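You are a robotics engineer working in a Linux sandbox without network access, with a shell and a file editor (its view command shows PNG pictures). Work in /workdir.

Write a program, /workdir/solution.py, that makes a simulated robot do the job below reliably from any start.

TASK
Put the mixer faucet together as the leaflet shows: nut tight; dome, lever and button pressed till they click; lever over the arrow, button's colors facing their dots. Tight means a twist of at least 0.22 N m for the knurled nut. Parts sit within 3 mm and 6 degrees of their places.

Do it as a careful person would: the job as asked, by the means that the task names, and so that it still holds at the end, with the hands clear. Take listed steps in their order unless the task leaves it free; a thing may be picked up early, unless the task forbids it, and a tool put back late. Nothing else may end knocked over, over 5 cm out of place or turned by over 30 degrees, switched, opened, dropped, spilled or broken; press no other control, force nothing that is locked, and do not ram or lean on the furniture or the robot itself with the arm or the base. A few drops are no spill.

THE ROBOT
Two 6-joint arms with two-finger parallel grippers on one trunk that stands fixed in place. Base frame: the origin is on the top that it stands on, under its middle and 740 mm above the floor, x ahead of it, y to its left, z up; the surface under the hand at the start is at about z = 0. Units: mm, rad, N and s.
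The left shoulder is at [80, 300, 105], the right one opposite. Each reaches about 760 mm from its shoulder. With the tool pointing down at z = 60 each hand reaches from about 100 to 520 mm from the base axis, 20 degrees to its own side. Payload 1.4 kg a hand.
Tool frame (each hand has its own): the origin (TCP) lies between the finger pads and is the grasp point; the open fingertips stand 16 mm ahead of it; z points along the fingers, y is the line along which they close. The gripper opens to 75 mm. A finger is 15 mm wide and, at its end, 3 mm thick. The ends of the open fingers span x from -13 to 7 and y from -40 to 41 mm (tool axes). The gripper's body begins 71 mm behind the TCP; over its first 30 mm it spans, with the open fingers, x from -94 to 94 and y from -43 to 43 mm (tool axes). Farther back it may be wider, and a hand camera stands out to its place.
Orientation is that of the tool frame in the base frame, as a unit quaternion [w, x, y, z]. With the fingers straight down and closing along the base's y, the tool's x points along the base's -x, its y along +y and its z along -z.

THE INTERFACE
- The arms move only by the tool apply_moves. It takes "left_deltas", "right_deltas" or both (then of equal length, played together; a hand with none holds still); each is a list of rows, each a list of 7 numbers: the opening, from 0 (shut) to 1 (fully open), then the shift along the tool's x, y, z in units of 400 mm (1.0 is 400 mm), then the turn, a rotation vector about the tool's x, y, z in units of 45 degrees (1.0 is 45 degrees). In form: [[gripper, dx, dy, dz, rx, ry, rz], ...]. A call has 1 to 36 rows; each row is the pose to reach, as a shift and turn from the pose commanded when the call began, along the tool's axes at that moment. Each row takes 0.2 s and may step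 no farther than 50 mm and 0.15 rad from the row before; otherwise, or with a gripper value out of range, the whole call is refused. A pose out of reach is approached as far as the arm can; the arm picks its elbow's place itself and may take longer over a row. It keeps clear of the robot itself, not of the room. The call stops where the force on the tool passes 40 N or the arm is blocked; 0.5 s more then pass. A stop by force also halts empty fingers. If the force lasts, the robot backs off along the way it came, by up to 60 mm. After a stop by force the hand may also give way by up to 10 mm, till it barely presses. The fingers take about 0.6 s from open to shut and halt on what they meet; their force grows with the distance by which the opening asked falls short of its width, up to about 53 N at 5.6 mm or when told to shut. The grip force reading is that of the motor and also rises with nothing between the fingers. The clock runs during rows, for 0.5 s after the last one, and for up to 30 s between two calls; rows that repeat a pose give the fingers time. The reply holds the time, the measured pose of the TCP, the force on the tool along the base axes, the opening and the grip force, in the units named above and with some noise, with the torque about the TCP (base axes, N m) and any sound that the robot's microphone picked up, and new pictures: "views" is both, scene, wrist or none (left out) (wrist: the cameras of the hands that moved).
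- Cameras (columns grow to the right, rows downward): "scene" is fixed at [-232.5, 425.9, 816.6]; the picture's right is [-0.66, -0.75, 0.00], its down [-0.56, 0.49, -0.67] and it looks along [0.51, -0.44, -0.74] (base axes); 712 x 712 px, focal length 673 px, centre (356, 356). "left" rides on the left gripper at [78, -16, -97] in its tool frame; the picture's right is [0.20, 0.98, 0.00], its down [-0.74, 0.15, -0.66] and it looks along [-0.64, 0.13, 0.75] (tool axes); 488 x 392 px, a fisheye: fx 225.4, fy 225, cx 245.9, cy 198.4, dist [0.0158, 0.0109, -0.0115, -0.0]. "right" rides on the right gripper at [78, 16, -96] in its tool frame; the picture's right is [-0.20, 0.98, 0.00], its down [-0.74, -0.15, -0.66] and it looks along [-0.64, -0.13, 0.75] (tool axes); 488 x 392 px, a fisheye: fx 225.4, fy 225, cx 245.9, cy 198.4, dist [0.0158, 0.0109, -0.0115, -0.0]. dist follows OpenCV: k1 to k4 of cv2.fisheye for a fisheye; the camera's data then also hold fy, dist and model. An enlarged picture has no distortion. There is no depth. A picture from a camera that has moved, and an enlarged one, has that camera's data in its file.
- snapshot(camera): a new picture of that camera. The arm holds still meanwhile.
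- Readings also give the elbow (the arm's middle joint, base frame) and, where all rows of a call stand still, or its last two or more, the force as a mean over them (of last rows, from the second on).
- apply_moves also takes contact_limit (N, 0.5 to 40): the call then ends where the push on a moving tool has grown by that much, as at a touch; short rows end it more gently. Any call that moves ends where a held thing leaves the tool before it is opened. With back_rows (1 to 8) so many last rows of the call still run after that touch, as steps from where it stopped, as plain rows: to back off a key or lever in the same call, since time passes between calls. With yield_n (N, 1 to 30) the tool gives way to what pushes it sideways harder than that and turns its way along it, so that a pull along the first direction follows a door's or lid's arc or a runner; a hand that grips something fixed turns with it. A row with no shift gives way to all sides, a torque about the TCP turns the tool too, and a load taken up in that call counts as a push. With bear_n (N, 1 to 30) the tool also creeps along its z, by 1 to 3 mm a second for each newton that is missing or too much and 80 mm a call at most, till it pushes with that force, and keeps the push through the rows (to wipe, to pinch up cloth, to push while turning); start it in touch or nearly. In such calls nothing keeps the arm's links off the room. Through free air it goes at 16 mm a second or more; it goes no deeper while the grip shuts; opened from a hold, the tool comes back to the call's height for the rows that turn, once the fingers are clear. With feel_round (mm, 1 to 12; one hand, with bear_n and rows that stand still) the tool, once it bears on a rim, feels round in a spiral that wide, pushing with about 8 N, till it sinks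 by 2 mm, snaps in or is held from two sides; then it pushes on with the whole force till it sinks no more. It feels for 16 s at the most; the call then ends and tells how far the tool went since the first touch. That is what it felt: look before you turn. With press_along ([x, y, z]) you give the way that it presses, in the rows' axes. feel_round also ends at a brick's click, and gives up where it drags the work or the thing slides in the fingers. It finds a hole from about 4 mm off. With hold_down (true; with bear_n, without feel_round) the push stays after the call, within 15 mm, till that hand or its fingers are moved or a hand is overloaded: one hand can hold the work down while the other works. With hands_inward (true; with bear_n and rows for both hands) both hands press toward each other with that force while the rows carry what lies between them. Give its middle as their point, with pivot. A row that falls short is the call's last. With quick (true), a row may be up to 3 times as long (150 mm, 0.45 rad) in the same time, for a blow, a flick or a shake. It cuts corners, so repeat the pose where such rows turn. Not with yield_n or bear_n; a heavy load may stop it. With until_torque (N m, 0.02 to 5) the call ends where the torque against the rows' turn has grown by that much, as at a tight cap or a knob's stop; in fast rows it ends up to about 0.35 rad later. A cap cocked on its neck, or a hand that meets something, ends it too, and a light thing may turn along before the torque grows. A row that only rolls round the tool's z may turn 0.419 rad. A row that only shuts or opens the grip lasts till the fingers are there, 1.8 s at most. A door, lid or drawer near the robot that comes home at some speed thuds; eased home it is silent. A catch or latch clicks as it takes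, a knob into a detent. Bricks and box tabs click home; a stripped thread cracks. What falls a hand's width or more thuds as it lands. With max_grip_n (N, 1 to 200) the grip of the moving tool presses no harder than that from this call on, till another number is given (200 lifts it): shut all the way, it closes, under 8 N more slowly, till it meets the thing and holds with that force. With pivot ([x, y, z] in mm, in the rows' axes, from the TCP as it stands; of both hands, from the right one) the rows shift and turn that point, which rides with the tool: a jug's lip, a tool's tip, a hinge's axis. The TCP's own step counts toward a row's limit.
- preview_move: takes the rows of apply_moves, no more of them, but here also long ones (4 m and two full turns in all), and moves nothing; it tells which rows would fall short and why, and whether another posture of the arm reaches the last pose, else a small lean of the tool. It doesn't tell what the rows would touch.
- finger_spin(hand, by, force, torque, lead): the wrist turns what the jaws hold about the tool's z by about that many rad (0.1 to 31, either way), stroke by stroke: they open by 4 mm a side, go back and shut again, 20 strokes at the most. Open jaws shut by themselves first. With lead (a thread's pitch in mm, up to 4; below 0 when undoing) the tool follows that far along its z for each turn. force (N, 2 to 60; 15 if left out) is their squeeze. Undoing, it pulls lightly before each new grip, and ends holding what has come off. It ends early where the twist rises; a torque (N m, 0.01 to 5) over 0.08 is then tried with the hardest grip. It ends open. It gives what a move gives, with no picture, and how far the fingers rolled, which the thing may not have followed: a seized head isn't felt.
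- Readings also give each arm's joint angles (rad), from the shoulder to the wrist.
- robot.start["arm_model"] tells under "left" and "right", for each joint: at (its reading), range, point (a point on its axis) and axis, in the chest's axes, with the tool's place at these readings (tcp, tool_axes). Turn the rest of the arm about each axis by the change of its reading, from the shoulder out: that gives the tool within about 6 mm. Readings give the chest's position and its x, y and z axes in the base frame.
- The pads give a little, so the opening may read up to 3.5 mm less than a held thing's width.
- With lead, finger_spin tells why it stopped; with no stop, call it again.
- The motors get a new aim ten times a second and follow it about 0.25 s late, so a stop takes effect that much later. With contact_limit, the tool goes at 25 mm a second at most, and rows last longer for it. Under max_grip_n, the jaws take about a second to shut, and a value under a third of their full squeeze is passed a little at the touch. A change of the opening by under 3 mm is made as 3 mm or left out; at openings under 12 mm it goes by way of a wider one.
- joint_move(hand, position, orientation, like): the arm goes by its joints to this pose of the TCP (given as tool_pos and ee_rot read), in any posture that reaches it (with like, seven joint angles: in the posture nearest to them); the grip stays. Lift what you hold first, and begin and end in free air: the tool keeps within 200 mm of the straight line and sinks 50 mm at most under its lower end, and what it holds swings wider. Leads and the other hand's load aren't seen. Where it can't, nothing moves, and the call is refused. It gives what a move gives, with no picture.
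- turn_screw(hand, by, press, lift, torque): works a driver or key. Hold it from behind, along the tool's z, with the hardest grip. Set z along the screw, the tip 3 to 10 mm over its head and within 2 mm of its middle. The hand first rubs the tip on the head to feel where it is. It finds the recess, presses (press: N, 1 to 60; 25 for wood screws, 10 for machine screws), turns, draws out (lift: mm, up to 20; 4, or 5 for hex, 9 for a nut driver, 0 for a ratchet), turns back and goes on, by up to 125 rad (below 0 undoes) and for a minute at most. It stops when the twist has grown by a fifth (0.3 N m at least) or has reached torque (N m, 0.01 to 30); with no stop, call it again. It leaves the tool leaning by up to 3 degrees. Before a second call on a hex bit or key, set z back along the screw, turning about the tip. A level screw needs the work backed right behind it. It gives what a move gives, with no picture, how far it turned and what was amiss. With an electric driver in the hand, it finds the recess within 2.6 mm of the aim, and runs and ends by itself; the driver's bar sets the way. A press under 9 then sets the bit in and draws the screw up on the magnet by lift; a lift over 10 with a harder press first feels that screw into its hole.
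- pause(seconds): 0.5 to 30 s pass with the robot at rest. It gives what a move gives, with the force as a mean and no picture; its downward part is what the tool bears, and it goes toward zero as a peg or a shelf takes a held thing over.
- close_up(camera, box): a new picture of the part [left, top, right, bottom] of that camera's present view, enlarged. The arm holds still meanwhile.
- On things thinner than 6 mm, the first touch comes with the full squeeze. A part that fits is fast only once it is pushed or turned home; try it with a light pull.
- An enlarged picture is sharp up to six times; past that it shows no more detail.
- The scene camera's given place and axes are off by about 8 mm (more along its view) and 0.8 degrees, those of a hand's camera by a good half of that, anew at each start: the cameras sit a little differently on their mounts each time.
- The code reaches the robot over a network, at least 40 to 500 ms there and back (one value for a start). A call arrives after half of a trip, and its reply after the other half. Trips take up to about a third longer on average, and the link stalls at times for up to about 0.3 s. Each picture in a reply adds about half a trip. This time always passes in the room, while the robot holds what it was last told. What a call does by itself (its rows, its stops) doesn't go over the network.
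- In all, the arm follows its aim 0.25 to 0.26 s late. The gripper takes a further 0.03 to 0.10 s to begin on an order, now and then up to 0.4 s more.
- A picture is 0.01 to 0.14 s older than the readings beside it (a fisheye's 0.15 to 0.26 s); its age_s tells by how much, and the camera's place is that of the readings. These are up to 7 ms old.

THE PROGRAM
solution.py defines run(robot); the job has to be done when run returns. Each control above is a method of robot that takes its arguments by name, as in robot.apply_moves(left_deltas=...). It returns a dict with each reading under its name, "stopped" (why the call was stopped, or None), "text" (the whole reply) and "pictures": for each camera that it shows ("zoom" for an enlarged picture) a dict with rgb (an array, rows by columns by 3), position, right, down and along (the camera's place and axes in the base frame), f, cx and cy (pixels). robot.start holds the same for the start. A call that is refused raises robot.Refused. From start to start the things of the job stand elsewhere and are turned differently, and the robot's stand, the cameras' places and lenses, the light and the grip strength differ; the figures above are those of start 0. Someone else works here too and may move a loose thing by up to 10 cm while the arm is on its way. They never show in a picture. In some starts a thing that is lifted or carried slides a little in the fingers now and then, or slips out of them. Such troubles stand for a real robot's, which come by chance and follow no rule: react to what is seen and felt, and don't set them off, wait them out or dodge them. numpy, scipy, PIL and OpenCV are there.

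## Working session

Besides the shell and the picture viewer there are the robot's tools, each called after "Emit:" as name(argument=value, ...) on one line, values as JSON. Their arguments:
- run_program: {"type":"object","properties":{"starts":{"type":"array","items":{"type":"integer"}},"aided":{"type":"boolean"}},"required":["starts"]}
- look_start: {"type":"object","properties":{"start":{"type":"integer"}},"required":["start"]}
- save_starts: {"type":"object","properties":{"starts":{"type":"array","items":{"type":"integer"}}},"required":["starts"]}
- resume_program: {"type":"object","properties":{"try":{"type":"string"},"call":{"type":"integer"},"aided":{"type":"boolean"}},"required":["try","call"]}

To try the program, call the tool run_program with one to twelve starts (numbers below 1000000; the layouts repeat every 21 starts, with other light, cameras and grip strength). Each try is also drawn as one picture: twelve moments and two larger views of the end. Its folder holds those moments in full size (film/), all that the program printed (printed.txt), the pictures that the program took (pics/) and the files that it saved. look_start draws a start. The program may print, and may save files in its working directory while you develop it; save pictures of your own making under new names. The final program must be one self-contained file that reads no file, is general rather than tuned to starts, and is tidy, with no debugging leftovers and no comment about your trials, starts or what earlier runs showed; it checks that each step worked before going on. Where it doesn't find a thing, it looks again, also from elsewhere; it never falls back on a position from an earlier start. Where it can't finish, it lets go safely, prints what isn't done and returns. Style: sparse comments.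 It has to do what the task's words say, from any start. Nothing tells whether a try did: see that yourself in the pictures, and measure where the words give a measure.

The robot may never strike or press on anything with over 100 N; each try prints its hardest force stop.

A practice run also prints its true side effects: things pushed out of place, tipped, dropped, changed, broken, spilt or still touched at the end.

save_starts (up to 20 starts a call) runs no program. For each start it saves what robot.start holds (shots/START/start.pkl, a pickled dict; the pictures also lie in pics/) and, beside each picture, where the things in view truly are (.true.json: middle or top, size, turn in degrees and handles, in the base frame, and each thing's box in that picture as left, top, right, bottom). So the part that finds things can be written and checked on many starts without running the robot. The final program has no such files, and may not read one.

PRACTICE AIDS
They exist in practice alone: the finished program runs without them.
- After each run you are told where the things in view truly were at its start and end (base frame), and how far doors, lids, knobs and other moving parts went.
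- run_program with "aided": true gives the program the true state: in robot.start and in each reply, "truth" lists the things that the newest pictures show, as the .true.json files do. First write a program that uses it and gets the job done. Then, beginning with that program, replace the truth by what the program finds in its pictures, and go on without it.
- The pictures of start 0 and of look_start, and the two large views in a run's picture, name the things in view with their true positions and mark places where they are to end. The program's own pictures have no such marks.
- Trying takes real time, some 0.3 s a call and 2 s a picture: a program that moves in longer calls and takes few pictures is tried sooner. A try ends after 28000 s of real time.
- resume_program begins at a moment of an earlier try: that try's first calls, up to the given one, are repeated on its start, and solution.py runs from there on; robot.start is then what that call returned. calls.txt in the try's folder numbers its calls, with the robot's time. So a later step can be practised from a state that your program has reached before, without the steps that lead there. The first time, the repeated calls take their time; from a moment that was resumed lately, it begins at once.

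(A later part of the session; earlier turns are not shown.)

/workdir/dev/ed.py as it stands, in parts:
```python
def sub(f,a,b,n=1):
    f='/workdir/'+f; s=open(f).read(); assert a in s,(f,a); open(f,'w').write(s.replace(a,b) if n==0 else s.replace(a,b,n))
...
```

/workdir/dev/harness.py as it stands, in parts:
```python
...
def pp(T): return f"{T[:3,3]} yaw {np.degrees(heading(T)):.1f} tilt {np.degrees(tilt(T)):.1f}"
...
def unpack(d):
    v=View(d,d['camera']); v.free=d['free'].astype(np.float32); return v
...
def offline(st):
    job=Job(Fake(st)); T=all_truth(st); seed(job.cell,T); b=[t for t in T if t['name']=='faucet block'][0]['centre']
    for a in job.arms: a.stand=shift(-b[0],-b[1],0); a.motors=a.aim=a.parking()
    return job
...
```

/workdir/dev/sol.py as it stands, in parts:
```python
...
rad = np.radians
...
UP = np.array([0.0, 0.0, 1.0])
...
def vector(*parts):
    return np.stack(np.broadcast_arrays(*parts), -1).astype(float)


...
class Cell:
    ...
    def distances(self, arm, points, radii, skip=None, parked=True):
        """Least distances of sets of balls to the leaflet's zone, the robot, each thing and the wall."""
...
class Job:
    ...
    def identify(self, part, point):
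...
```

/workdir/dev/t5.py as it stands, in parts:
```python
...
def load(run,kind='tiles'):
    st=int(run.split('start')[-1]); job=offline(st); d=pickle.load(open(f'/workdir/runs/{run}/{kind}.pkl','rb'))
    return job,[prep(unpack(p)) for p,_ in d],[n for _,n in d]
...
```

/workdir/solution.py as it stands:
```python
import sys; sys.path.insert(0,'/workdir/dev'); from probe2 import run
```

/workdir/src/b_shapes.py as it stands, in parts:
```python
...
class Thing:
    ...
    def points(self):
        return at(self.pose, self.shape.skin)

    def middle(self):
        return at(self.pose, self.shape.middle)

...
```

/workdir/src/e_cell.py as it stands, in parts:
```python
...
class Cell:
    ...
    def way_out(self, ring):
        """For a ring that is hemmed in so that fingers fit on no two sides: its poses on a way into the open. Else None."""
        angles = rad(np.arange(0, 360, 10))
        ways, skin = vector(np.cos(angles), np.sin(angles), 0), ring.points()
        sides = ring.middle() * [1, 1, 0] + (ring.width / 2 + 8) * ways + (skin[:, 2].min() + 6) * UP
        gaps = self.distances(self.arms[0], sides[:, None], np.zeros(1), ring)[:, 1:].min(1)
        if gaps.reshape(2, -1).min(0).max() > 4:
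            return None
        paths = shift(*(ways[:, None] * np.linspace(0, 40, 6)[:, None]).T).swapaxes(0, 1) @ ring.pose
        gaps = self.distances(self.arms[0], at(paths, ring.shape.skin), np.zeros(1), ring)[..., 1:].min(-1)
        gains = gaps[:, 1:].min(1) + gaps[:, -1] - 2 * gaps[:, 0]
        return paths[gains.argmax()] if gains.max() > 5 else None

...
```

```bash
cd /workdir; sed -n 290,540p src/f_job.py; cat dev/harness.py dev/full.py dev/k1.py dev/build.py
```

```text
            fallen = part.fallen
            self.set_down(arm, goal)
            if fallen:
                part.lose()

    def drag(self, ring):
        """Slides a ring out of a tight place with the shut fingers in its hole, and gives whether it did."""
        path = self.cell.way_out(ring)
        if path is None:
            return False
        low, high = np.percentile(ring.points()[:, 2], [0, 100])
        azimuth, lean = np.reshape(np.meshgrid(rad(range(0, 360, 15)), rad([8, 15, 22, 29])), (2, -1))
        tips = inv(ring.pose) @ shift(*ring.middle()[:2], 0) @ fingertips(azimuth, lean, -5, max(high - 7, low + 0.3))
        width, ring.width, ring.opening = ring.width, 0, 0
        try:
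            choice = self.cell.choose(ring, path[[0, -1]], tips, abs(lean - rad(20)))
            if choice:
                arm, grasp = choice
                self.take(arm, ring, grasp)
                arm.creep(path @ grasp)
                arm.unload().lose()
        finally:
            ring.width = width
        return bool(choice)

    def set_down(self, arm, goal):
        arm.descend(goal @ inv(arm.hold), arm.hold[:3, 3], 1.5)
        self.release(arm)

    def insert(self, arm, goal):
        part = arm.load
        mouth, above = vector(0, 0, part.entry), part.entry - goal[2, 3]
        arm.descend(raised(goal, above + 12) @ inv(arm.hold), arm.hold[:3, 3], 1.5)
        off = at(self.sight_block(arm), mouth) - at(self.block.pose, mouth)
        print("  trim", off)
        goal = shift(*off) @ goal
        self.check_hold(arm)
        miss = arm.descend(raised(goal, above + 3) @ inv(arm.hold), arm.hold[:3, 3], 0.5)
        print("  settle", miss, pp(arm.carried))
        self.sounds.clear()
        self.slide(arm, goal, 2.5 if part.shape is BUTTON else 4)
        self.release(arm)

    def slide(self, arm, goal, slack):
        """Lowers the held part to the goal, wiggling it where it catches farther above than slack."""
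        step, depth = 6.0, goal[2, 3]
        while arm.carried[2, 3] > depth + 2:
            before, lead = arm.carried[2, 3], arm.lead
            aim = max(before - step, depth - 1)
            arm.creep(at_height(goal, np.linspace(before, aim, 4)[1:]) @ inv(arm.hold))
            print("    slide", round(aim, 1), pp(arm.carried), arm.force)
            if arm.carried[2, 3] < before - 0.4 * (before - aim):
                step = min(step + 3, 15)
            elif arm.carried[2, 3] < depth + slack:
                break
            else:
                arm.lead, step = lead, 6.0
                self.wiggle(arm, goal)

    def wiggle(self, arm, goal):
        """Rubs the held part to and fro in a star under a light push, till it sinks."""
        top, lag, bias = arm.carried[2, 3], 5.0, np.zeros(2)
        for k in range(32):
            here = (arm.carried - goal)[:2, 3]
            spot = min(2 + 0.15 * k, 5) * np.array([np.cos(2.7 * k), np.sin(2.7 * k)])
            way = unit(spot - here)
            aims = np.linspace(here + 0.7 * lag * way, spot + lag * way, 4) + bias
            rocking = np.linspace(0, (-1) ** k * min(0.03 + 0.008 * k, 0.2), 4) * (arm.load.shape in (CARTRIDGE, LEVER))
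            arm.trace(shift(*aims.T, 0) @ at_height(goal, top) @ turn(0, 0, rocking) @ inv(arm.hold), 2 + k / 16)
            print("    wiggle", k, spot, round(lag, 1), bias, pp(arm.carried), arm.force)
            if arm.carried[2, 3] < max(top - 2.5, goal[2, 3] + 2):
                return
            short = spot - (arm.carried - goal)[:2, 3]
            lag, bias = np.clip(lag + 0.6 * short @ way, 1, 14), np.clip(bias + 0.3 * short, -6, 6)
        raise Trouble(f"the {arm.load.name} does not go on")

    def press(self, part):
        """Pushes on the part's top with the fingertips, ever harder, and gives whether it has clicked."""
        azimuth, lean = np.reshape(np.meshgrid(rad(range(0, 360, 10)), rad(range(6, 42, 7))), (2, -1))
        tips = fingertips(azimuth, lean, 0, part.shape.middle[2] + part.shape.half[2])
        choice = self.cell.choose(part, part.pose[None], raised(tips, 3), ((lean - rad(13)) / rad(15)) ** 2)
        if not choice:
            raise Trouble(f"no hand can press the {part.name}")
        arm, T = choice[0], part.pose @ raised(choice[1], -3)
        arm.opening, heard = part.span, len(self.sounds)
        self.travel(arm, arm.motors_for(raised(T, 35)))
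        T = shift(*(at(self.sight_block(arm), T[:3, 3]) - at(self.block.pose, T[:3, 3]))[:2], 0) @ T
        arm.descend(raised(T, 2.5), [6, 0, 16], 0.6)
        for force in range(3, 28 if self.clicked() else 52, 4):
            stop = arm.trace(T, force)
            print("  push", force, at(arm.tool, [6, 0, 16]), np.degrees(rotvec(arm.tool @ inv(T))), arm.force, arm.width)
            if stop or len(self.sounds) > heard or arm.force[2] > 32:
                break
        arm.trace(T)
        arm.rise(35)
        part.loose = not self.clicked()
        return not part.loose

    def clicked(self):
        return self.sounds[-1:] not in ([], ["pop"])

    def swivel(self, part):
        """Turns a part on the faucet toward the arrow."""
        for angle in -self.askew(part) * np.array([1, 0.5, 0.25]):
            choice = self.cell.choose(part, part.pose @ turn(0, 0, np.linspace(0, angle, 7)), *grasps(part))
            if choice:
                break
        else:
            raise Trouble(f"no hand can turn the {part.name}")
        arm, grasp = choice
        self.take(arm, part, raised(grasp, -1.5 * (part.shape is BUTTON)))
        arc = about(self.block.pose[:3, 3], turn(0, 0, np.linspace(0, angle, 12))) @ arm.tool
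        arm.creep(arc)
        arm.creep(arc[-1])
        self.release(arm)
        part.leeway = min(part.leeway + rad(0.4), rad(4.5))

    def strokes(self, nut):
        """The arm and the longest clockwise sweep of its tool round the nut."""
        sweeps = []
        for arm, lean in itertools.product(self.arms, rad([15, 22, 29])):
            azimuths = arm.azimuth(nut.pose[:3, 3]) + rad(np.arange(80, -81, -8))
            tools = shift(*self.block.pose[:2, 3], 0) @ fingertips(azimuths, lean, 8 * lean - 6.5, nut.pose[2, 3] + 5)
            motors = arm.motors_for(raised(tools[:, None], np.array([-6, 10, 50])))
            free = room(motors).min(1) > 0.08
            free[free] = self.cell.gaps(arm, motors[free, 1:], 75, nut).min((1, 2)) > 3
            sweeps += [(arm, tools[list(run)]) for ok, run in itertools.groupby(range(len(free)), lambda i: free[i]) if ok]
        arm, sweep = max(sweeps + [(None, [])], key=lambda option: len(option[1]))
        if len(sweep) < 6:
            raise Trouble("no hand can turn the nut")
        return arm, sweep

    def tighten(self, nut):
        """Screws the nut down, stroke by stroke, till a fresh grip turns it no farther."""
        arm, sweep = self.strokes(nut)
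        arm.opening, tight = 75, False
        self.travel(arm, arm.motors_for(raised(sweep[0], 50)))
        for _ in range(4 + 200 // (len(sweep) - 1)):
            arm.descend(sweep[0], [0, 0, 12], 1.5)
            arm.grip(0, max_grip_n=19)
            if abs(arm.width - nut.width) > 4:
                raise Trouble("the fingers missed the nut")
            start = heading(arm.tool)
            stop = arm.trace(between(sweep[0], sweep[5], angle=0.025) if tight else sweep[1:], 3, until_torque=TWIST)
            turned = (start - heading(arm.tool) + 0.3) % (2 * np.pi) - 0.3
            print("  stroke", np.degrees(turned).round(1), stop, arm.reply[arm.name + "_wrist_torque"], arm.width)
            arm.grip(75)
            if stop and "torque" not in stop:
                raise Trouble(f"the {arm.name} hand stopped: {stop}")
            if stop and tight:
                nut.loose = False
                return self.withdraw(arm)
            tight = bool(stop)
            sweep = raised(sweep, -PITCH * turned / (2 * np.pi))
            arm.trace(sweep[int(max(turned, 0) / rad(8))::-1])
        raise Trouble("the nut does not get tight")

    # ---- the whole

    def advance(self, part):
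        """Takes the next step toward a part's being mounted, and gives whether it is."""
        for arm in self.arms:
            self.withdraw(arm)
        part.loose |= part.snaps and self.sounds[-1:] == ["pop"]
        if part.pose is None:
            self.find(part)
        held = any(arm.load for arm in self.arms)
        if held or not self.on_faucet(part.pose):
            if held or part.keyed or not self.drag(part):
                self.move_part(part)
            return False
        if not self.inspect(part):
            if part not in self.done:
                part.lose()
            raise Trouble(f"the {part.name} is not seen on the faucet")
        seated = part in self.done or self.seated(part, part.pose)
        if part.shape is NUT and part.pose[2, 3] < part.seat + part.drop + 4 and (part.loose or not seated):
            self.tighten(part)
        elif not seated:
            self.move_part(part)
        elif part.keyed and part.shape is not CARTRIDGE and abs(self.askew(part)) > part.leeway + rad(5) * part.loose:
            self.swivel(part)
        elif not part.loose:
            return True
        elif not self.press(part):
            print(f"The {part.name} does not click.")
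            self.move_part(part)
        return False

    def mount(self, part):
        self.sounds.clear()
        for _ in range(14):
            try:
                if self.advance(part):
                    return
            except Trouble as trouble:
                print(f"{part.name}: {trouble}")
        raise Trouble(f"the {part.name} is not in its place")

    def assemble(self):
        self.find_block()
        self.calibrate()
        checkpoint(self, "calibrated")
        for part in self.parts:
            self.find(part)
        checkpoint(self, "found")
        for part in self.parts:
            self.mount(part)
            self.done.append(part)
            if part.shape is SPOUT:  # from now on, fingers on its collar would also grip the nut
                part.grip_x, part.width, part.opening, part.grips = OUTLET, 25, 40, {88: 0, 94: 0.6}
            checkpoint(self, "done " + part.name)
        for part in self.parts:
            if part.shape in (SPOUT, LEVER):
                self.mount(part)

    def retire(self):
        """Sets down whatever a hand still holds and parks both arms."""
        for arm in self.arms:
            with contextlib.suppress(Trouble):
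                self.withdraw(arm)
                if arm.load:
                    self.put_aside(arm)
        for arm in self.arms:
            with contextlib.suppress(Trouble):
                self.move(arm, arm.parking())

    def put_aside(self, arm):
        spots = np.concatenate([self.cell.free_spots(arm.load, attitude) for attitude in (arm.load.rests[0], pose(arm.load.pose[:3, :3], 0))])
        spins = turn(0, 0, rad([0] if arm.load.keyed else range(0, 360, 20)))
        spots = raised((spots[:, None] @ spins)[:, :, None], np.array([0, 4, 8])).reshape(-1, 4, 4)
        cost = self.cell.effort(arm, arm.load, spots, inv(arm.hold)[None])[:, 0] + spots[:, 2, 3]
        if np.isfinite(cost).any():
            self.travel(arm, arm.motors_for(raised(spots[cost.argmin()], LIFT) @ inv(arm.hold)))
            self.set_down(arm, spots[cost.argmin()])


def run(robot):
    job = Job(robot)
    try:
        job.assemble()
        print("The faucet is assembled.")
    except (Trouble, Missing) as trouble:
        print(f"Stopped: {trouble}. Not mounted:", ", ".join(p.name for p in job.parts if p not in job.done) or "none")
    job.retire()
"""dev only: checkpoints, truth, pictures"""
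import pickle, glob, os, time, sys, io, resource
import sol
from sol import *
np.set_printoptions(precision=2,suppress=True,linewidth=190)
ST=int(os.getcwd().split('start')[-1].split('_')[0]) if 'start' in os.getcwd() else -1
class Proxy:
    def __init__(s,robot): s.r=robot; s.start=robot.start; s.Refused=robot.Refused; s.n=0; s.t=robot.start['time_s']; s.t0=time.time(); s.truth=robot.start.get('truth'); s.pics=0; s.nt=0; s.wait=0
    def __getattr__(s,k):
        f=getattr(s.r,k)
        def g(**kw):
            t=time.time(); r=f(**kw); s.wait+=time.time()-t; s.n+=1; s.t=r.get('time_s',s.t); s.last=r; s.nt=s.n if 'time_s' in r else s.nt
            if r.get('pictures'): s.pics+=1
            if r.get('truth'): s.truth=r['truth']
            if k in ('apply_moves','finger_spin','pause'):
                ex=[l for l in r['text'].split('\n') if not l.startswith(('time_s','left_','right_','chest','stops so far')) and 'joints allow' not in l]
                if ex: print('   [%d]'%s.n,' | '.join(ex)[:300])
            return r
        return g
class P(pickle.Pickler):
    def persistent_id(s,o):
        if isinstance(o,Proxy): return 'robot'
        if isinstance(o,Shape):
            for k,v in vars(sol).items():
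                if v is o: return k
            for i,v in enumerate(TRAYS):
                if v is o: return 'TRAYS%d'%i
def unp(path,robot):
    class U(pickle.Unpickler):
        def persistent_load(s,k): return robot if k=='robot' else TRAYS[int(k[5:])] if k.startswith('TRAYS') else getattr(sol,k)
    return U(open(path,'rb')).load()
def save(job,label=''):
    r=job.robot; print(f'== CKPT call {r.nt} t={r.t} real={time.time()-r.t0:.0f} wait={r.wait:.0f} pics={r.pics} rss={resource.getrusage(0).ru_maxrss>>10} {label}')
    P(open(f'ck_{r.t:.1f}.pkl','wb')).dump((r.n,job))
def restore(robot):
    if robot.t==0: return None
    f=sorted(glob.glob(f'/workdir/runs/*_start{ST}/ck_{robot.t:.1f}.pkl'))[-1]; robot.n,job=unp(f,robot); print('restored',f)
    for p,q in zip(job.parts,kit()):
        for k,v in vars(q).items():
            if k!='pose' and (k not in STATE or not hasattr(p,k)): setattr(p,k,v)
    if not hasattr(job,'sounds'):
        job.sounds=[]
        for a in job.arms: a.sounds=job.sounds
    for p in job.done:
        if p.shape is SPOUT: p.grip_x,p.width,p.opening,p.grips=OUTLET,25,40,{88:0,94:.6}
    return job
STATE=()
NAMES={'foot ring':'foot ring','lower glide ring':'glide ring','upper glide ring':'glide ring','spout':'swivel spout','cartridge':'valve cartridge','nut':'knurled nut','dome':'dome cover','lever':'faucet lever','button':'hot and cold button'}
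def all_truth(st):
    import json
    T={}
    for s in range(st%21,42,21):
        for f in glob.glob(f'/workdir/shots/{s}/pics/*.true.json'):
            for t in json.load(open(f))['things']: T[(t['name'],tuple(t['centre']))]=t
        if T: break
    return list(T.values())
def seed(cell,truth):
    b=np.array([t for t in truth if t['name']=='faucet block'][0]['centre'])*[1,1,0]; used=[]
    for p in cell.parts:
        c=[t for t in truth if t['name']==NAMES[p.name] and t not in used]
        if not c: print('no truth',p.name); continue
        t=c[0]; used.append(t); R=turn(0,0,rad(t['yaw']+90))@turn(0,-rad(t['tilt']),0)
        if p.shape is SPOUT and t['tilt']==80: R=pose(Rotation.from_matrix([[0,.16,.99],[-.96,-.26,.04],[.26,-.95,.16]]).as_matrix(),0)
        p.pose=shift(*(t['centre']-b))@R@shift(*-p.shape.middle)
    cell.trays=[Thing('tray',TRAYS[int(t['size'][2]<50)],shift(*(t['centre']-b)[:2],0)@turn(0,0,rad(t['yaw']+90))) for t in truth if t['name']=='parts tray' and t['size'][0]>200]
    cell.ground=FLOOR
def pp(T): return f"{T[:3,3]} yaw {np.degrees(heading(T)):.1f} tilt {np.degrees(tilt(T)):.1f}"
def draw(v,items,z=2):
    im=cv2.resize(v.rgb,None,fx=z,fy=z,interpolation=cv2.INTER_CUBIC)
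    for shape,T in items:
        for u in v.pixel(at(T,shape.edges(at(inv(T),v.eye))[0])):
            if abs(u).max()<3000: cv2.circle(im,tuple(np.round((u+.5)*z-.5).astype(int).tolist()),2,(0,255,0),-1)
    return im
def pack(v): return dict(rgb=v.rgb,f=v.f,cx=v.centre[0]+.5,cy=v.centre[1]+.5,camera=v.camera,free=v.free>0)
def unpack(d):
    v=View(d,d['camera']); v.free=d['free'].astype(np.float32); return v
class Fake:
    def __init__(s,st): s.start=pickle.load(open(f'/workdir/shots/{st}/start.pkl','rb'))
def offline(st):
    job=Job(Fake(st)); T=all_truth(st); seed(job.cell,T); b=[t for t in T if t['name']=='faucet block'][0]['centre']
    for a in job.arms: a.stand=shift(-b[0],-b[1],0); a.motors=a.aim=a.parking()
    return job
def note(label,part,view,T,score):
    n=len(glob.glob('v_*.jpg')); print(f'  {label} #{n} {part.name}: {pp(T)} score {score:.2f}')
    cv2.imwrite(f'v_{n:03}_{label}.jpg',draw(view,[(part.shape,T)])[...,::-1]); pickle.dump((label,part.name,pack(view),T,score),open(f'v_{n:03}.pkl','wb'))
sol.note=note; sol.pp=pp
if ST>=0: sys.stdout=open('log.txt','w',buffering=1)
STATE=('last_seen','loose','opening','failed_grasps','leeway')
View.__getstate__=lambda s:{k:({} if k=='edge_maps' else v) for k,v in vars(s).items()}
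def note_trays(job):
    c=Cell(job.arms)
    try: seed(c,all_truth(ST))
    except Exception: pass
    for t in job.cell.trays: print('  tray',pp(t.pose),[pp(u.pose) for u in c.trays if u.shape is t.shape][:1])
    pickle.dump([(pack(v),None) for v in job.views],open('tiles.pkl','wb'))
def checkpoint(job,label):
    if label=='found':
        c=Cell(job.arms)
        try:
            seed(c,all_truth(ST))
            for p in job.parts:
                q=min([q for q in c.parts if q.shape is p.shape and q.pose is not None],key=lambda q:norm(q.middle()-p.middle()))
                print(f'  err {p.name:17}',p.middle()-q.middle(),'yaw',np.degrees(wrap(heading(p.pose)-heading(q.pose))).round()*p.keyed,'tilt',np.degrees(tilt(p.pose)).round(),np.degrees(tilt(q.pose)).round())
        except Exception as e: print('no truth',e)
    if label.startswith('done') and job.robot.truth: print('  truth',[(t['name'][-8:],t['centre'],t['yaw'],t['tilt']) for t in job.robot.truth if t['name'] in (NAMES[job.done[-1].name],'faucet block')])
    save(job,label)
sol.note_trays=note_trays; sol.checkpoint=checkpoint
from harness import *
def run(robot):
    robot=Proxy(robot); job=restore(robot)
    if not job: sol.run(robot); print('END',robot.t,time.time()-robot.t0); return
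    job.block=job.cell.block; job.views=getattr(job,'views',[])
    try:
        for p in job.parts:
            if p.pose is None and p.last_seen is None: job.find(p)
        for p in job.parts[len(job.done):]:
            job.mount(p); job.done.append(p); checkpoint(job,'done '+p.name)
            if p.shape is SPOUT: p.grip_x,p.width,p.opening,p.grips=OUTLET,25,40,{88:0,94:.6}
        for p in job.parts:
            if p.shape in (SPOUT,LEVER): job.mount(p)
        print('The faucet is assembled.')
    except (Trouble,Missing) as e: print('Stopped',e)
    job.retire()
"""kinematic dry run: ideal robot, vision replaced by belief"""
from harness import *
import io, contextlib, traceback
class Ideal:
    class Refused(Exception): pass
    def __init__(s,job): s.job=job; s.t=0; s.turn=0; s.truth=None
    def preview_move(s,**k): return {'text':'every row is in reach'}
    def apply_moves(s,left_deltas=None,right_deltas=None,**o):
        arm=s.job.arms[left_deltas is None]; rows=np.array(left_deltas or right_deltas); s.t+=.2*len(rows)+.8
        P=twist(np.c_[rows[:,4:]*np.pi/4,rows[:,1:4]*400].T); D=inv(np.r_[np.eye(4)[None],P[:-1]])@P
        assert norm(D[:,:3,3],axis=1).max()<50 and norm(rotvec(D),axis=1).max()<.15,(norm(D[:,:3,3],axis=1).max(),norm(rotvec(D),axis=1).max())
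        T=links(arm.side,arm.aim)[-1]@P[-1]; q=joints(arm.side,T); q=q if np.isfinite(q).all() else arm.aim; stop=None
        w=rows[-1,0]*75
        if w==0 and getattr(s,'part',None): w=s.part.width-1
        if 'until_torque' in o:
            s.turn+=.14*len(rows)
            if s.turn>19: stop='the torque grew'
        n=arm.name
        return {n+'_joint angles':np.insert(q,2,0),n+'_tool_pos':T[:3,3],n+'_grip_width':w,n+'_ft_force':[0,0,0],n+'_wrist_torque':[0,0,0],'text':'heard: snap' if s.pressing else '','stopped':stop}
def settle(job,p):
    if p.pose is not None: return
    T=p.last_seen; r=max(p.rests,key=lambda r:r[2,:3]@T[2,:3]); c=np.cross(r[2,:3],T[2,:3]); a=np.arcsin(norm(c))
    if abs(T[2,2])<.35 and abs(r[2,2])<.3 and p.shape in (BUTTON,CARTRIDGE,NUT): a=0
    p.pose=p.resting(*T[:2,3],0,job.cell.floor(T[:3,3]),pose(T[:3,:3],0)@turn(*a*unit(c)))
def dry(st,verbose=False,spin=0):
    job=offline(st); r=job.robot=Ideal(job); r.pressing=False; job.block=job.cell.block
    for a in job.arms: a.robot=r; a.look=lambda *a,**k:None
    for p in job.parts:
        if p.pose is None: p.pose=p.resting(-120,100,0,0,p.rests[0])
    sol.note=lambda *a:None; sol.checkpoint=lambda *a:None
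    job.sight_block=lambda arm:job.block.pose
    job.sharpen=lambda part,views,g,d:(np.reshape(g,(-1,4,4))[0],.8)
    job.check_hold=lambda arm:0
    def inspect(part):
        size=norm(part.shape.half); job.turn_to(part.middle(),size,170+size,rad(32),skip=part)
        part.pose=at_height(job.block.pose,part.seat+(part.drop if part.loose else 0))@turn(0,0,heading(part.pose))
        if spin and part in job.done and not getattr(part,'spun',0): part.spun=1; part.pose=part.pose@turn(0,0,spin)
        return True
    job.inspect=inspect; job.find_block=job.calibrate=lambda:None; job.find=lambda p:settle(job,p)
    adv=job.advance; pr=job.press; ch=job.cell.choose
    def advance(p): r.part=p; return adv(p)
    def press(p):
        r.pressing=True
        try: return pr(p)
        finally: r.pressing=False
    def choose(part,*a):
        c=ch(part,*a)
        print('choose',part.name,c and (c[0].name,np.degrees(np.arcsin(-c[1][2,0])).round(),at(c[1],[0,0,16]).round())); return c
    job.advance=advance; job.press=press; job.cell.choose=choose
    out=io.StringIO(); t=time.time()
    with contextlib.redirect_stdout(out):
        try: job.assemble(); job.retire(); print('OK')
        except Exception: print(traceback.format_exc())
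    print('start',st,'sim',round(r.t),'cpu',round(time.time()-t),'rss',resource.getrusage(0).ru_maxrss>>10)
    print('\n'.join('   '+l for l in out.getvalue().splitlines() if verbose or not l.startswith(('  grasp','  trim','  settle','    ','  push','  stroke'))),flush=True)
if __name__=='__main__':
    for st in sys.argv[1:]: dry(int(st),spin=.2)
import glob
open('/workdir/dev/sol.py','w').write(''.join(open(f).read() for f in sorted(glob.glob('/workdir/src/[a-z]_*.py'))).rstrip()+'\n')
```

```bash
cd /workdir; echo "import sys; sys.path.insert(0,'/workdir/dev'); from full import run" > solution.py; cd dev; python3 build.py; nproc; free -g | head -2; (for s in 5 8 14 10; do timeout 550 python3 k1.py $s > /tmp/k1_$s.txt 2>&1 & done; wait); cat /tmp/k1_{5,8,14,10}.txt | cut -c1-170
```

```text
2
               total        used        free      shared  buff/cache   available
Mem:               3           0           3           0           0           3
no truth foot ring
start 5 sim 672 cpu 48 rss 257
   foot ring right 2.8 spare 15 h 4.0 [ 0.  0. 45.] yaw 10.0 tilt 0.0 lean 43.0
   lower glide ring left 2.7 spare 15 h -1.0 [ 0.   0.  56.5] yaw -30.0 tilt 0.0 lean 29.0
   spout left 3.7 spare 15 h 17.0 [ 0.  0. 48.] yaw -30.0 tilt 0.0 lean 29.0
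   choose spout ('right', np.float64(22.0), array([ 2.,  1., 16.]))
   upper glide ring left 3.1 spare 15 h -2.0 [  0.   0. 107.] yaw -50.0 tilt 0.0 lean 22.0
   cartridge right 3.5 spare 15 h 44.0 [ 0.  0. 85.] yaw -0.0 tilt 0.0 lean 29.0
   nut right 2.1 spare 15 h 7.0 [  0.    0.  109.5] yaw -50.0 tilt 0.0 lean 29.0
   dome right 12.8 spare 7 h 6.0 [  0.    0.  124.5] yaw -80.0 tilt 0.0 lean 43.0
   choose dome ('right', np.float64(27.0), array([-3.,  4., 24.]))
   lever right 1.9 spare 15 h 10.0 [  0.   -0.  143.5] yaw -0.0 tilt 0.0 lean 29.0
   choose lever ('right', np.float64(34.0), array([ 3.,  4., 37.]))
   button left 4.9 spare 15 h 11.0 [  0.    0.  167.5] yaw -0.0 tilt 0.0 lean 29.0
   choose button ('right', np.float64(34.0), array([ 3.,  4., 19.]))
   choose spout ('right', np.float64(29.0), array([-128.,    1.,   91.]))
   choose lever ('right', np.float64(29.0), array([ 2.,  1., 10.]))
   OK
start 8 sim 700 cpu 49 rss 258
   foot ring left 2.7 spare 15 h 4.0 [ 0.  0. 45.] yaw 10.0 tilt 0.0 lean 43.0
   lower glide ring left 2.7 spare 15 h -1.0 [-0.  -0.  56.5] yaw -50.0 tilt 0.0 lean 29.0
   spout left 3.0 spare 15 h 17.0 [-0. -0. 48.] yaw -0.0 tilt 0.0 lean 29.0
   upper glide ring left 3.1 spare 15 h -2.0 [  0.   0. 107.] yaw -50.0 tilt 0.0 lean 22.0
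   cartridge right 3.4 spare 15 h 44.0 [ 0.  0. 85.] yaw 0.0 tilt 0.0 lean 29.0
   nut right 2.2 spare 15 h 7.0 [  0.    0.  109.5] yaw 70.0 tilt 0.0 lean 29.0
   dome right 15.6 spare 15 h 9.0 [  0.    0.  124.5] yaw -140.0 tilt 0.0 lean 29.0
   choose dome ('left', np.float64(27.0), array([ 1.,  5., 24.]))
   lever right 2.7 spare 15 h 11.0 [ -0.   -0.  143.5] yaw 0.0 tilt 0.0 lean 36.0
   choose lever ('left', np.float64(27.0), array([ 3., -4., 36.]))
   button right 6.8 spare 15 h 10.0 [ -20. -240.    4.] yaw -100.0 tilt 0.0 lean 22.0
   button left 5.0 spare 15 h 11.0 [  0.   -0.  167.5] yaw -0.0 tilt 0.0 lean 29.0
   choose button ('left', np.float64(27.0), array([ 4., -3., 18.]))
   choose spout ('left', np.float64(36.0), array([-127.,   -1.,   92.]))
   choose lever ('left', np.float64(29.0), array([ 2., -1., 10.]))
   OK
start 14 sim 804 cpu 54 rss 255
   foot ring left 5.6 spare 15 h 0.0 [-125.   -0.    0.] yaw -30.0 tilt 0.0 lean 1.0
   foot ring right 2.8 spare 15 h 4.0 [ 0.  0. 45.] yaw -70.0 tilt 0.0 lean 43.0
   lower glide ring left 2.7 spare 15 h -2.0 [-0.   0.  56.5] yaw -40.0 tilt 0.0 lean 22.0
   spout left 4.7 spare 15 h 17.0 [ 0. -0. 48.] yaw 90.0 tilt 0.0 lean 29.0
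   choose spout ('left', np.float64(15.0), array([ 1., -1., 16.]))
   upper glide ring left 3.1 spare 15 h -2.0 [  0.   0. 107.] yaw -50.0 tilt 0.0 lean 22.0
   cartridge right 5.9 spare 15 h 43.0 [ -95. -120.    0.] yaw -40.0 tilt 0.0 lean 22.0
   cartridge left 3.3 spare 15 h 44.0 [ 0.  0. 85.] yaw 0.0 tilt 0.0 lean 29.0
   nut right 2.2 spare 15 h 7.0 [  0.    0.  109.5] yaw 30.0 tilt 0.0 lean 29.0
   dome right 7.7 spare 15 h 6.0 [ -0.   -0.  124.5] yaw -110.0 tilt 0.0 lean 43.0
   choose dome ('left', np.float64(27.0), array([ 3.,  5., 24.]))
   lever left 2.0 spare 15 h 9.0 [  0.    0.  143.5] yaw 0.0 tilt 0.0 lean 22.0
   choose lever ('left', np.float64(27.0), array([ 4., -3., 36.]))
   button right 5.5 spare 15 h 12.0 [  0.    0.  167.5] yaw -0.0 tilt 0.0 lean 36.0
   choose button ('left', np.float64(27.0), array([ 5., -3., 18.]))
   choose spout ('left', np.float64(36.0), array([-127.,   -1.,   92.]))
   choose lever ('left', np.float64(29.0), array([ 3., -1., 10.]))
   OK
start 10 sim 685 cpu 43 rss 246
   foot ring right 2.7 spare 15 h 4.0 [-0.  0. 45.] yaw -20.0 tilt 0.0 lean 43.0
   lower glide ring left 2.7 spare 15 h -1.0 [ 0.   0.  56.5] yaw -80.0 tilt 0.0 lean 29.0
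   spout left 4.6 spare 15 h 18.0 [-0. -0. 48.] yaw 75.0 tilt 0.0 lean 36.0
   choose spout ('right', np.float64(22.0), array([ 2., -1., 16.]))
   upper glide ring left 3.2 spare 15 h -1.0 [  0.   0. 107.] yaw -50.0 tilt 0.0 lean 29.0
   cartridge right 3.2 spare 15 h 43.0 [ 0.  0. 85.] yaw -0.0 tilt 0.0 lean 22.0
   nut right 2.1 spare 15 h 6.0 [ -0.   -0.  109.5] yaw 20.0 tilt 0.0 lean 22.0
   dome right 3.4 spare 15 h 4.0 [  0.    0.  124.5] yaw 70.0 tilt 0.0 lean 22.0
   choose dome ('right', np.float64(20.0), array([ 4., -4., 23.]))
   lever right 5.1 spare 15 h 9.0 [-125.   -300.      4.39] yaw 20.0 tilt 15.0 lean 15.0
   lever right 2.1 spare 15 h 9.0 [ -0.    0.  143.5] yaw -0.0 tilt 0.0 lean 22.0
   choose lever ('right', np.float64(27.0), array([ 5.,  3., 36.]))
   button right 5.4 spare 15 h 11.0 [  0.    0.  167.5] yaw 0.0 tilt 0.0 lean 29.0
   choose button ('right', np.float64(27.0), array([ 5.,  3., 18.]))
   choose spout ('right', np.float64(29.0), array([-128.,    1.,   91.]))
   choose lever ('right', np.float64(29.0), array([ 2.,  1., 10.]))
   OK
```

```bash
cd /workdir; cat dev/w4.py; cat dev/w1.py; cat dev/probe2.py; cat log.sh brief.sh
```

```text
from harness import *
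job=offline(19); part=job.parts[6]; part.pose=None; out=[]
for n in (56,60,65,71):
    d=pickle.load(open(f'/workdir/runs/036_start19/v_{n:03}.pkl','rb')); v=unpack(d[2]); job.look_at=lambda *a:v
    sol.note=lambda l,p,v,T,s:(print(n,pp(T),round(s,2)),out.append(cv2.resize(draw(v,[(p.shape,T)])[300:1400,300:1400],(700,700))))
    part.pose=None; print(job.identify(part,d[3][:3,3]))
cv2.imwrite('/tmp/m.jpg',np.vstack([np.hstack(out[i:i+2]) for i in (0,2)])[...,::-1])
from harness import *
job=offline(5)
for p in job.parts[:-1]: p.pose=shift(0,0,p.seat)
part=job.parts[-1]; part.pose=shift(0,0,171)
dice=np.random.default_rng(1)
out=[]
for run,ns in (('033_start5',(77,78,79)),('033_start5',(81,82,83)),('033_start5',(84,85,86)),('033_start1',(69,70,71)),('033_start1',(77,)),('033_start1',(81,82)),('033_start1',(86,)),('033_start3',(82,)),('033_start14',(79,))):
    views=[]
    for n in ns:
        d=pickle.load(open(f'/workdir/runs/{run}/v_{n:03}.pkl','rb')); views.append(unpack(d[2]))
        seat=shift(0,0,part.seat); highest=12
        lift = dice.uniform(0, highest, 1500) * (np.arange(1500) % 3 > 0)
        guesses = raised(seat, lift) @ turn(*(dice.normal(size=(3, 1500)) * [0.015 + lift / 150, 0.015 + lift / 150, 0.1 + 0 * lift]))
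        t=time.time()
        T,s=job.sharpen(part,views,guesses,[0.025, 0.025, 0.05, 0.6, 0.6, 1.5])
        lift=dice.uniform(0,highest,3000); x,y,a,b,c=(dice.normal(size=(3000,5))*[2,2,.4,.4,.3]).T
        wide=shift(x,y,lift)@seat@about(part.shape.middle,turn(a,b,0)@turn(0,0,c))
        W,sw=job.sharpen(part,views,wide,[0.1,0.1,0.1,1.5,1.5,1.5])
        print(run,n,pp(T),round(s,2),'|',pp(W),round(sw,2),round(time.time()-t,1))
        out.append(cv2.resize(draw(views[-1],[(BUTTON,W)]),(390,390)))
out+= [out[0]*0]*(-len(out)%4)
cv2.imwrite('/tmp/m.jpg',np.vstack([np.hstack(out[i:i+4]) for i in range(0,len(out),4)])[...,::-1])
from harness import *
def run(robot):
    robot=Proxy(robot); n,job=unp('/workdir/runs/036_start10/ck_1091.8.pkl',robot)
    for a in job.arms: a.read(robot.start); a.slacken()
    job.block=job.cell.block
    part=job.parts[7]; part.pose=shift(-123.3,-298,3.2)@turn(0,0,rad(20))@turn(0,-rad(14),0)
    old=Arm.allows
    def allows(s,T):
        r=old(s,T); print(s.name,r,(inv(s.stand)@T)[:3,3].round(),'dir',T[:3,2].round(2),'q',s.motors_for(T),robot.last['text'][:260].replace('\n',' | ')); return r
    Arm.allows=allows
    job.move(job.arms[0],job.arms[0].parking()); job.move(job.arms[1],job.arms[1].parking())
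    for k in range(5):
        t,p,a=job.targets(part); arm,g,goal=job.cell.plan(part,t,p,a); print('PLAN',job.cell.cost,pp(goal))
        job.move(job.arms[1],job.arms[1].motors_for(shift(-123,-298,90)@leaning(rad(-100+40*k),rad(15))))
cut -c1-${2:-150} /workdir/runs/$1/log.txt
#!/bin/bash
# brief.sh run [from] : log without the detail lines
grep -v "^    slide\|^    wiggle\|^  push\|^   slip\|^   moved\|^  pre \|^  grasp\|^  settle\|^  hand\|^  trim\|^  find\|^  tray\|^  err\|^  stroke\|^  truth" /workdir/runs/$1/log.txt | cut -c1-${2:-140}
```

```bash
cd /workdir/dev; cat > w5.py <<'E'
from harness import *
for st in range(20):
    job=offline(st); cell=job.cell
    for ring in job.parts:
        if ring.keyed or ring.pose is None: continue
        angles = rad(np.arange(0, 360, 10))
        ways, skin = vector(np.cos(angles), np.sin(angles), 0), ring.points()
        sides = ring.middle() * [1, 1, 0] + (ring.width / 2 + 8) * ways + (skin[:, 2].min() + 6) * UP
        gaps = cell.distances(cell.arms[0], sides[:, None], np.zeros(1), ring)[:, 1:].min(1)
        g=gaps.reshape(2, -1).min(0)
        if (g>4).sum()<12: print(st,ring.name,ring.middle(),(g>4).sum(),g.max().round(1), g.round().astype(int))
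E
python3 w5.py; cat w3.py
```

```text
1 nut [  60. -269.   18.] 10 26.0 [ 5  4  2  1  1  4  9 14 20 26 20 14  9  4  1  1  2  4]
3 dome [  58. -376.   13.] 9 10.1 [ 2  2  0  0  2  6 10  8  6  6  6  8 10  6  2  0  0  2]
no truth foot ring
5 dome [  61. -387.   13.] 3 5.5 [6 5 3 1 0 3 0 0 1 2 1 0 0 3 0 1 3 5]
8 dome [  71. -405.   13.] 3 4.9 [5 5 3 1 0 2 0 0 2 2 2 1 0 1 0 0 2 4]
14 foot ring [-109.  307.    6.] 9 28.1 [ 1  2  2  2  0 -1  3  8 13 19 26 28 22 16 10  5  1 -1]
14 dome [  55. -402.   13.] 3 5.6 [0 0 2 5 3 0 0 3 4 4 3 1 0 1 6 3 0 0]
15 dome [  81. -407.   13.] 10 11.9 [ 0  0  0  0  2  5 10 11  8  7  7  7  9 12  8  4  1  0]
16 foot ring [-106.  210.    6.] 9 27.1 [ 3  3  2 -1  0  4  9 15 21 27 25 18 12  7  2 -2  1  3]
17 foot ring [-184.  337.    6.] 11 30.0 [-2 -1  1  3  7 12 18 25 30 30 29 23 17 12  7  3  1 -1]
from harness import *
for st in range(20):
    job=offline(st); job.block=job.cell.block
    for a in job.arms: a.allows=lambda T:True
    for p in job.parts[:6]: p.pose=shift(0,0,p.seat); job.done.append(p)
    p=job.parts[6]
    if p.pose is None: continue
    tr=[t for t in job.cell.trays if t.shape is TRAYS[1]][0]
    a,g,goal=job.cell.plan(p,*job.targets(p))
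    print(st,p.pose[:3,3].round(),'in tray',(inv(tr.pose)@p.pose)[:2,3].round(),a.name,round(job.cell.cost,1),p.opening-p.width,'corner',min(at(g,[[6,0,16],[-6,0,16]])[:,2]).round(1),'lean',np.degrees(np.arcsin(-g[2,0])).round(),goal[:3,3].round())
```

```bash
cd /workdir/dev; python3 - <<'E'
from ed import *
sub('src/e_cell.py','if gaps.reshape(2, -1).min(0).max() > 4:','if gaps.reshape(2, -1).min(0).max() > 7:')
E
python3 build.py; (for s in 5 8; do timeout 550 python3 k1.py $s > /tmp/k1_$s.txt 2>&1 & done; wait); cat /tmp/k1_{5,8}.txt | cut -c1-170 | grep -v glide
```

```text
no truth foot ring
start 5 sim 690 cpu 19 rss 257
   foot ring right 2.8 spare 15 h 4.0 [ 0.  0. 45.] yaw 10.0 tilt 0.0 lean 43.0
   spout left 3.7 spare 15 h 17.0 [ 0.  0. 48.] yaw -30.0 tilt 0.0 lean 29.0
   choose spout ('right', np.float64(22.0), array([ 2.,  1., 16.]))
   cartridge right 3.5 spare 15 h 44.0 [ 0.  0. 85.] yaw -0.0 tilt 0.0 lean 29.0
   nut right 2.1 spare 15 h 7.0 [  0.    0.  109.5] yaw -50.0 tilt 0.0 lean 29.0
   choose dome ('right', np.float64(22.0), array([-0.,  1., 13.]))
   dome right 3.5 spare 15 h 4.0 [  0.    0.  124.5] yaw -130.0 tilt 0.0 lean 22.0
   choose dome ('right', np.float64(27.0), array([-5.,  1., 24.]))
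   lever right 1.9 spare 15 h 10.0 [  0.   -0.  143.5] yaw -0.0 tilt 0.0 lean 29.0
   choose lever ('right', np.float64(34.0), array([ 3.,  4., 37.]))
   button left 4.9 spare 15 h 11.0 [  0.    0.  167.5] yaw -0.0 tilt 0.0 lean 29.0
   choose button ('right', np.float64(34.0), array([ 4.,  2., 19.]))
   choose spout ('right', np.float64(29.0), array([-128.,    1.,   91.]))
   choose lever ('right', np.float64(29.0), array([ 2.,  1., 10.]))
   OK
start 8 sim 715 cpu 19 rss 258
   foot ring left 2.7 spare 15 h 4.0 [ 0.  0. 45.] yaw 10.0 tilt 0.0 lean 43.0
   spout left 3.0 spare 15 h 17.0 [-0. -0. 48.] yaw -0.0 tilt 0.0 lean 29.0
   cartridge right 3.4 spare 15 h 44.0 [ 0.  0. 85.] yaw 0.0 tilt 0.0 lean 29.0
   nut right 2.2 spare 15 h 7.0 [  0.    0.  109.5] yaw 70.0 tilt 0.0 lean 29.0
   choose dome ('right', np.float64(22.0), array([-0., -1., 13.]))
   dome right 3.6 spare 15 h 5.0 [ -0.   -0.  124.5] yaw 170.0 tilt 0.0 lean 29.0
   choose dome ('left', np.float64(27.0), array([-4.,  3., 24.]))
   lever right 2.7 spare 15 h 11.0 [ -0.   -0.  143.5] yaw 0.0 tilt 0.0 lean 36.0
   choose lever ('left', np.float64(27.0), array([ 5., -3., 36.]))
   button right 6.8 spare 15 h 10.0 [ -20. -240.    4.] yaw -100.0 tilt 0.0 lean 22.0
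   button left 5.0 spare 15 h 11.0 [  0.   -0.  167.5] yaw -0.0 tilt 0.0 lean 29.0
   choose button ('left', np.float64(27.0), array([ 5., -3., 18.]))
   choose spout ('left', np.float64(36.0), array([-127.,   -1.,   92.]))
   choose lever ('left', np.float64(29.0), array([ 2., -1., 10.]))
   OK
```

```bash
cd /workdir/dev; cat > w6.py <<'E'
from harness import *
import io,contextlib
name=sys.argv[1]
for f in sorted(glob.glob('/workdir/runs/03[2-6]*/v_0[0-2]*.pkl')):
    d=pickle.load(open(f,'rb'))
    if d[0]!='find' or d[1]!=name or d[4]<.6: continue
    st=int(f.split('start')[1].split('/')[0]); job=offline(st); part=[p for p in job.parts if p.name==name][0]
    for p in job.parts[job.parts.index(part):]: p.pose=None
    v=unpack(d[2]); job.look_at=lambda *a:v; res=[]
    sol.note=lambda l,p,v,T,s:res.append((pp(T),round(float(s),2)))
    o=io.StringIO()
    with contextlib.redirect_stdout(o): ok=job.identify(part,d[3][:3,3])
    print(f[14:],round(d[4],2),d[3][:3,3],'->',ok,res,o.getvalue()[:20].strip())
E
(python3 w6.py dome > /tmp/a.txt & python3 w6.py "foot ring" > /tmp/b.txt; wait); cat /tmp/a.txt /tmp/b.txt
```

```text
032_start19/v_006.pkl 0.72 [  55.01 -352.28    2.56] -> True [('[  55.25 -352.36    2.44] yaw -6.6 tilt 0.8', 0.66)] weigh 0.64 0.63 [
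032_start4/v_007.pkl 0.69 [  53.43 -375.79    3.06] -> True [('[  53.32 -375.73    3.25] yaw -23.1 tilt 0.3', 0.67)] weigh 0.65 0.66 [
033_start1/v_006.pkl 0.67 [  48.12 -373.54    4.  ] -> True [('[  48.04 -373.53    4.23] yaw -102.4 tilt 0.4', 0.64)] weigh 0.59 0.52 [
033_start14/v_006.pkl 0.7 [  55.72 -404.48    4.01] -> True [('[  55.84 -404.54    4.1 ] yaw -82.6 tilt 1.2', 0.69)] weigh 0.67 0.68 [
033_start2/v_006.pkl 0.7 [  38.82 -362.26    3.34] -> True [('[  39.02 -362.45    3.33] yaw -105.3 tilt 0.9', 0.67)] weigh 0.63 0.64 [
033_start3/v_007.pkl 0.65 [  59.65 -375.92    2.14] -> True [('[  59.79 -375.89    2.22] yaw 11.0 tilt 1.0', 0.68)] weigh 0.64 0.57 [
no truth foot ring
033_start5/v_006.pkl 0.72 [  60.92 -389.5     3.65] -> True [('[  61.08 -389.65    3.57] yaw 43.9 tilt 1.1', 0.72)] weigh 0.69 0.67 [
036_start10/v_008.pkl 0.77 [   6.41 -359.34    3.51] -> True [('[   6.57 -359.71    3.17] yaw -71.5 tilt 0.9', 0.78)] weigh 0.77 0.77 [
036_start19/v_006.pkl 0.62 [  56.92 -350.81    1.74] -> False [('[  55.95 -351.03    2.96] yaw -26.6 tilt 0.5', 0.6)] weigh 0.54 0.53 [
036_start19/v_010.pkl 0.7 [  56.27 -350.71    3.36] -> True [('[  56.64 -350.54    3.07] yaw 150.2 tilt 0.6', 0.68)] weigh 0.65 0.62 [
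036_start2/v_006.pkl 0.68 [  38.62 -361.09    3.28] -> True [('[  39.31 -361.31    2.72] yaw -41.5 tilt 0.8', 0.67)] weigh 0.62 0.63 [
036_start6/v_012.pkl 0.68 [  64.71 -375.25    3.35] -> True [('[  65.19 -375.38    3.07] yaw -79.7 tilt 0.9', 0.67)] weigh 0.63 0.64 [
036_start7/v_006.pkl 0.73 [  29.02 -358.33    2.75] -> True [('[  29.21 -358.48    2.77] yaw -70.2 tilt 1.3', 0.71)] weigh 0.69 0.67 [
032_start19/v_000.pkl 0.87 [-169.61  182.9     0.43] -> True [('[-169.67  183.39    0.95] yaw -108.0 tilt 0.1', 0.87)] weigh 0.88 0.88 [
032_start3/v_000.pkl 0.81 [-67.77 472.39   0.86] -> True [('[-67.85 472.32   1.  ] yaw 109.0 tilt 0.3', 0.81)] weigh 0.83 0.82 [
032_start4/v_001.pkl 0.8 [-137.37  308.17    0.52] -> True [('[-137.37  308.14    0.59] yaw 125.3 tilt 0.8', 0.8)] weigh 0.76 0.76 [
no truth foot ring
032_start5/v_000.pkl 0.84 [-133.16  238.62   -0.14] -> True [('[-133.16  238.49    0.  ] yaw 108.1 tilt 0.2', 0.84)] weigh 0.87 0.86 [
033_start1/v_000.pkl 0.87 [-38.63 205.99   4.11] -> True [('[-38.73 206.24   4.4 ] yaw 50.4 tilt 0.2', 0.87)] weigh 0.86 0.87 [
033_start14/v_000.pkl 0.83 [-109.36  305.75    1.53] -> True [('[-109.38  306.      1.22] yaw -170.4 tilt 0.4', 0.83)] weigh 0.84 0.83 [
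033_start2/v_000.pkl 0.87 [-21.84 238.9    4.37] -> True [('[-21.88 239.09   4.58] yaw 34.6 tilt 0.1', 0.85)] weigh 0.87 0.87 [
033_start3/v_000.pkl 0.85 [-67.42 472.85   1.18] -> True [('[-67.63 472.91   1.44] yaw -15.5 tilt 0.3', 0.85)] weigh 0.86 0.84 [
no truth foot ring
033_start5/v_000.pkl 0.83 [-133.25  239.     -0.3 ] -> True [('[-133.23  238.49    0.28] yaw -166.9 tilt 0.2', 0.83)] weigh 0.85 0.85 [
036_start10/v_000.pkl 0.84 [-179.3   312.62    0.26] -> True [('[-179.2   312.12    0.81] yaw 146.2 tilt 0.2', 0.83)] weigh 0.84 0.83 [
036_start19/v_000.pkl 0.89 [-167.59  183.92    0.42] -> True [('[-167.63  184.3     0.85] yaw -62.7 tilt 0.1', 0.89)] weigh 0.9 0.91 [
036_start19/v_015.pkl 0.85 [-111.04  165.16    0.45] -> True [('[-111.22  165.74    1.07] yaw -87.2 tilt 0.1', 0.84)] weigh 0.84 0.85 [
036_start2/v_000.pkl 0.87 [-21.78 239.2    4.53] -> True [('[-21.84 239.5    4.89] yaw -177.7 tilt 0.1', 0.87)] weigh 0.88 0.87 [
036_start6/v_000.pkl 0.89 [-192.36  205.4     0.77] -> True [('[-192.36  205.41    0.78] yaw -0.4 tilt 0.5', 0.89)] weigh 0.9 0.9 [ 0
036_start7/v_000.pkl 0.81 [-147.77  198.43    1.52] -> True [('[-147.76  198.38    1.57] yaw 117.7 tilt 0.3', 0.81)] weigh 0.82 0.82 [
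```

```bash
cd /workdir/dev; cat > w7.py <<'E'
from harness import *
name=sys.argv[1]; out=[]
for f in sorted(glob.glob('/workdir/runs/036*/v_*.pkl')):
    d=pickle.load(open(f,'rb'))
    if d[1]!=name or d[4]<.55: continue
    print(f[14:],d[0],round(d[4],2),pp(d[3]))
E
python3 w7.py dome
```

```text
036_start10/v_008.pkl find 0.77 [   6.41 -359.34    3.51] yaw -127.1 tilt 0.3
036_start10/v_052.pkl pre 0.72 [   7.06 -358.26    3.16] yaw -127.1 tilt 0.3
036_start10/v_053.pkl pre 0.59 [   6.64 -358.66    3.61] yaw -127.1 tilt 0.1
036_start10/v_054.pkl pre 0.68 [   7.43 -357.97    3.4 ] yaw -127.1 tilt 0.5
036_start10/v_055.pkl hand 0.8 [  1.37   0.84 177.04] yaw -70.2 tilt 0.4
036_start10/v_056.pkl hand 0.87 [ -0.31   0.43 143.23] yaw -69.8 tilt 0.5
036_start10/v_057.pkl seat 0.84 [  0.18   0.15 126.03] yaw -70.6 tilt 0.2
036_start10/v_058.pkl seat 0.83 [ -0.16   0.11 124.72] yaw -68.3 tilt 0.1
036_start19/v_006.pkl find 0.62 [  56.92 -350.81    1.74] yaw -15.1 tilt 0.6
036_start19/v_010.pkl find 0.7 [  56.27 -350.71    3.36] yaw -8.1 tilt 0.1
036_start19/v_053.pkl pre 0.67 [  55.29 -351.18    3.57] yaw -8.1 tilt 0.3
036_start19/v_054.pkl pre 0.73 [  55.38 -351.04    3.3 ] yaw -8.1 tilt 0.1
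036_start19/v_055.pkl pre 0.81 [  56.06 -349.07    3.46] yaw -8.1 tilt 0.4
036_start19/v_056.pkl find 0.57 [  69.23 -156.     10.27] yaw -105.4 tilt 3.9
036_start19/v_061.pkl find 0.59 [-238.62  580.47    1.1 ] yaw -70.2 tilt 20.5
036_start2/v_006.pkl find 0.68 [  38.62 -361.09    3.28] yaw -73.1 tilt 0.1
036_start2/v_050.pkl pre 0.74 [  38.4  -361.56    3.22] yaw -73.1 tilt 0.2
036_start2/v_051.pkl pre 0.71 [  38.04 -361.67    3.62] yaw -73.1 tilt 0.2
036_start2/v_052.pkl pre 0.81 [  38.86 -360.8     3.55] yaw -73.1 tilt 0.3
036_start2/v_053.pkl hand 0.89 [  1.23  -3.62 175.1 ] yaw 9.6 tilt 0.3
036_start2/v_054.pkl hand 0.92 [  0.3   -0.69 141.92] yaw 10.1 tilt 0.1
036_start2/v_055.pkl seat 0.85 [  0.21   0.12 125.91] yaw 9.7 tilt 0.3
036_start2/v_056.pkl seat 0.85 [ -0.08   0.14 124.56] yaw 10.6 tilt 0.5
036_start6/v_012.pkl find 0.68 [  64.71 -375.25    3.35] yaw -78.7 tilt 0.1
036_start6/v_070.pkl pre 0.72 [  63.83 -375.88    3.39] yaw -78.7 tilt 0.5
036_start6/v_071.pkl pre 0.7 [  63.87 -375.87    3.23] yaw -78.7 tilt 0.2
036_start6/v_072.pkl pre 0.75 [  63.75 -375.63    3.5 ] yaw -78.7 tilt 0.2
036_start6/v_073.pkl hand 0.85 [  0.52   0.85 175.69] yaw -0.9 tilt 0.7
036_start6/v_074.pkl hand 0.9 [ -1.17   0.7  144.03] yaw 0.5 tilt 0.3
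036_start6/v_075.pkl seat 0.86 [  0.08   0.15 125.75] yaw 11.2 tilt 0.2
036_start6/v_076.pkl seat 0.87 [ -0.22   0.03 124.74] yaw 13.3 tilt 0.5
036_start7/v_006.pkl find 0.73 [  29.02 -358.33    2.75] yaw -69.1 tilt 0.5
036_start7/v_046.pkl pre 0.76 [  27.1  -358.96    3.36] yaw -69.1 tilt 0.7
036_start7/v_047.pkl pre 0.68 [  26.51 -358.96    3.3 ] yaw -69.1 tilt 0.2
036_start7/v_048.pkl pre 0.77 [  26.57 -358.61    3.43] yaw -69.1 tilt 0.2
036_start7/v_049.pkl find 0.73 [  32.77 -354.17    3.77] yaw -71.8 tilt 0.5
036_start7/v_050.pkl pre 0.76 [  32.61 -353.07    3.14] yaw -71.8 tilt 0.6
036_start7/v_051.pkl pre 0.73 [  32.38 -353.05    3.11] yaw -71.8 tilt 0.4
036_start7/v_052.pkl pre 0.79 [  32.31 -353.08    3.31] yaw -71.8 tilt 0.2
036_start7/v_053.pkl hand 0.81 [  0.1    1.32 175.65] yaw -9.8 tilt 0.6
036_start7/v_054.pkl hand 0.88 [ -0.39   0.25 143.31] yaw -9.9 tilt 0.3
036_start7/v_055.pkl seat 0.84 [  0.15   0.2  125.52] yaw -11.0 tilt 0.3
036_start7/v_056.pkl seat 0.89 [  0.17   0.1  124.38] yaw -6.0 tilt 0.3
```

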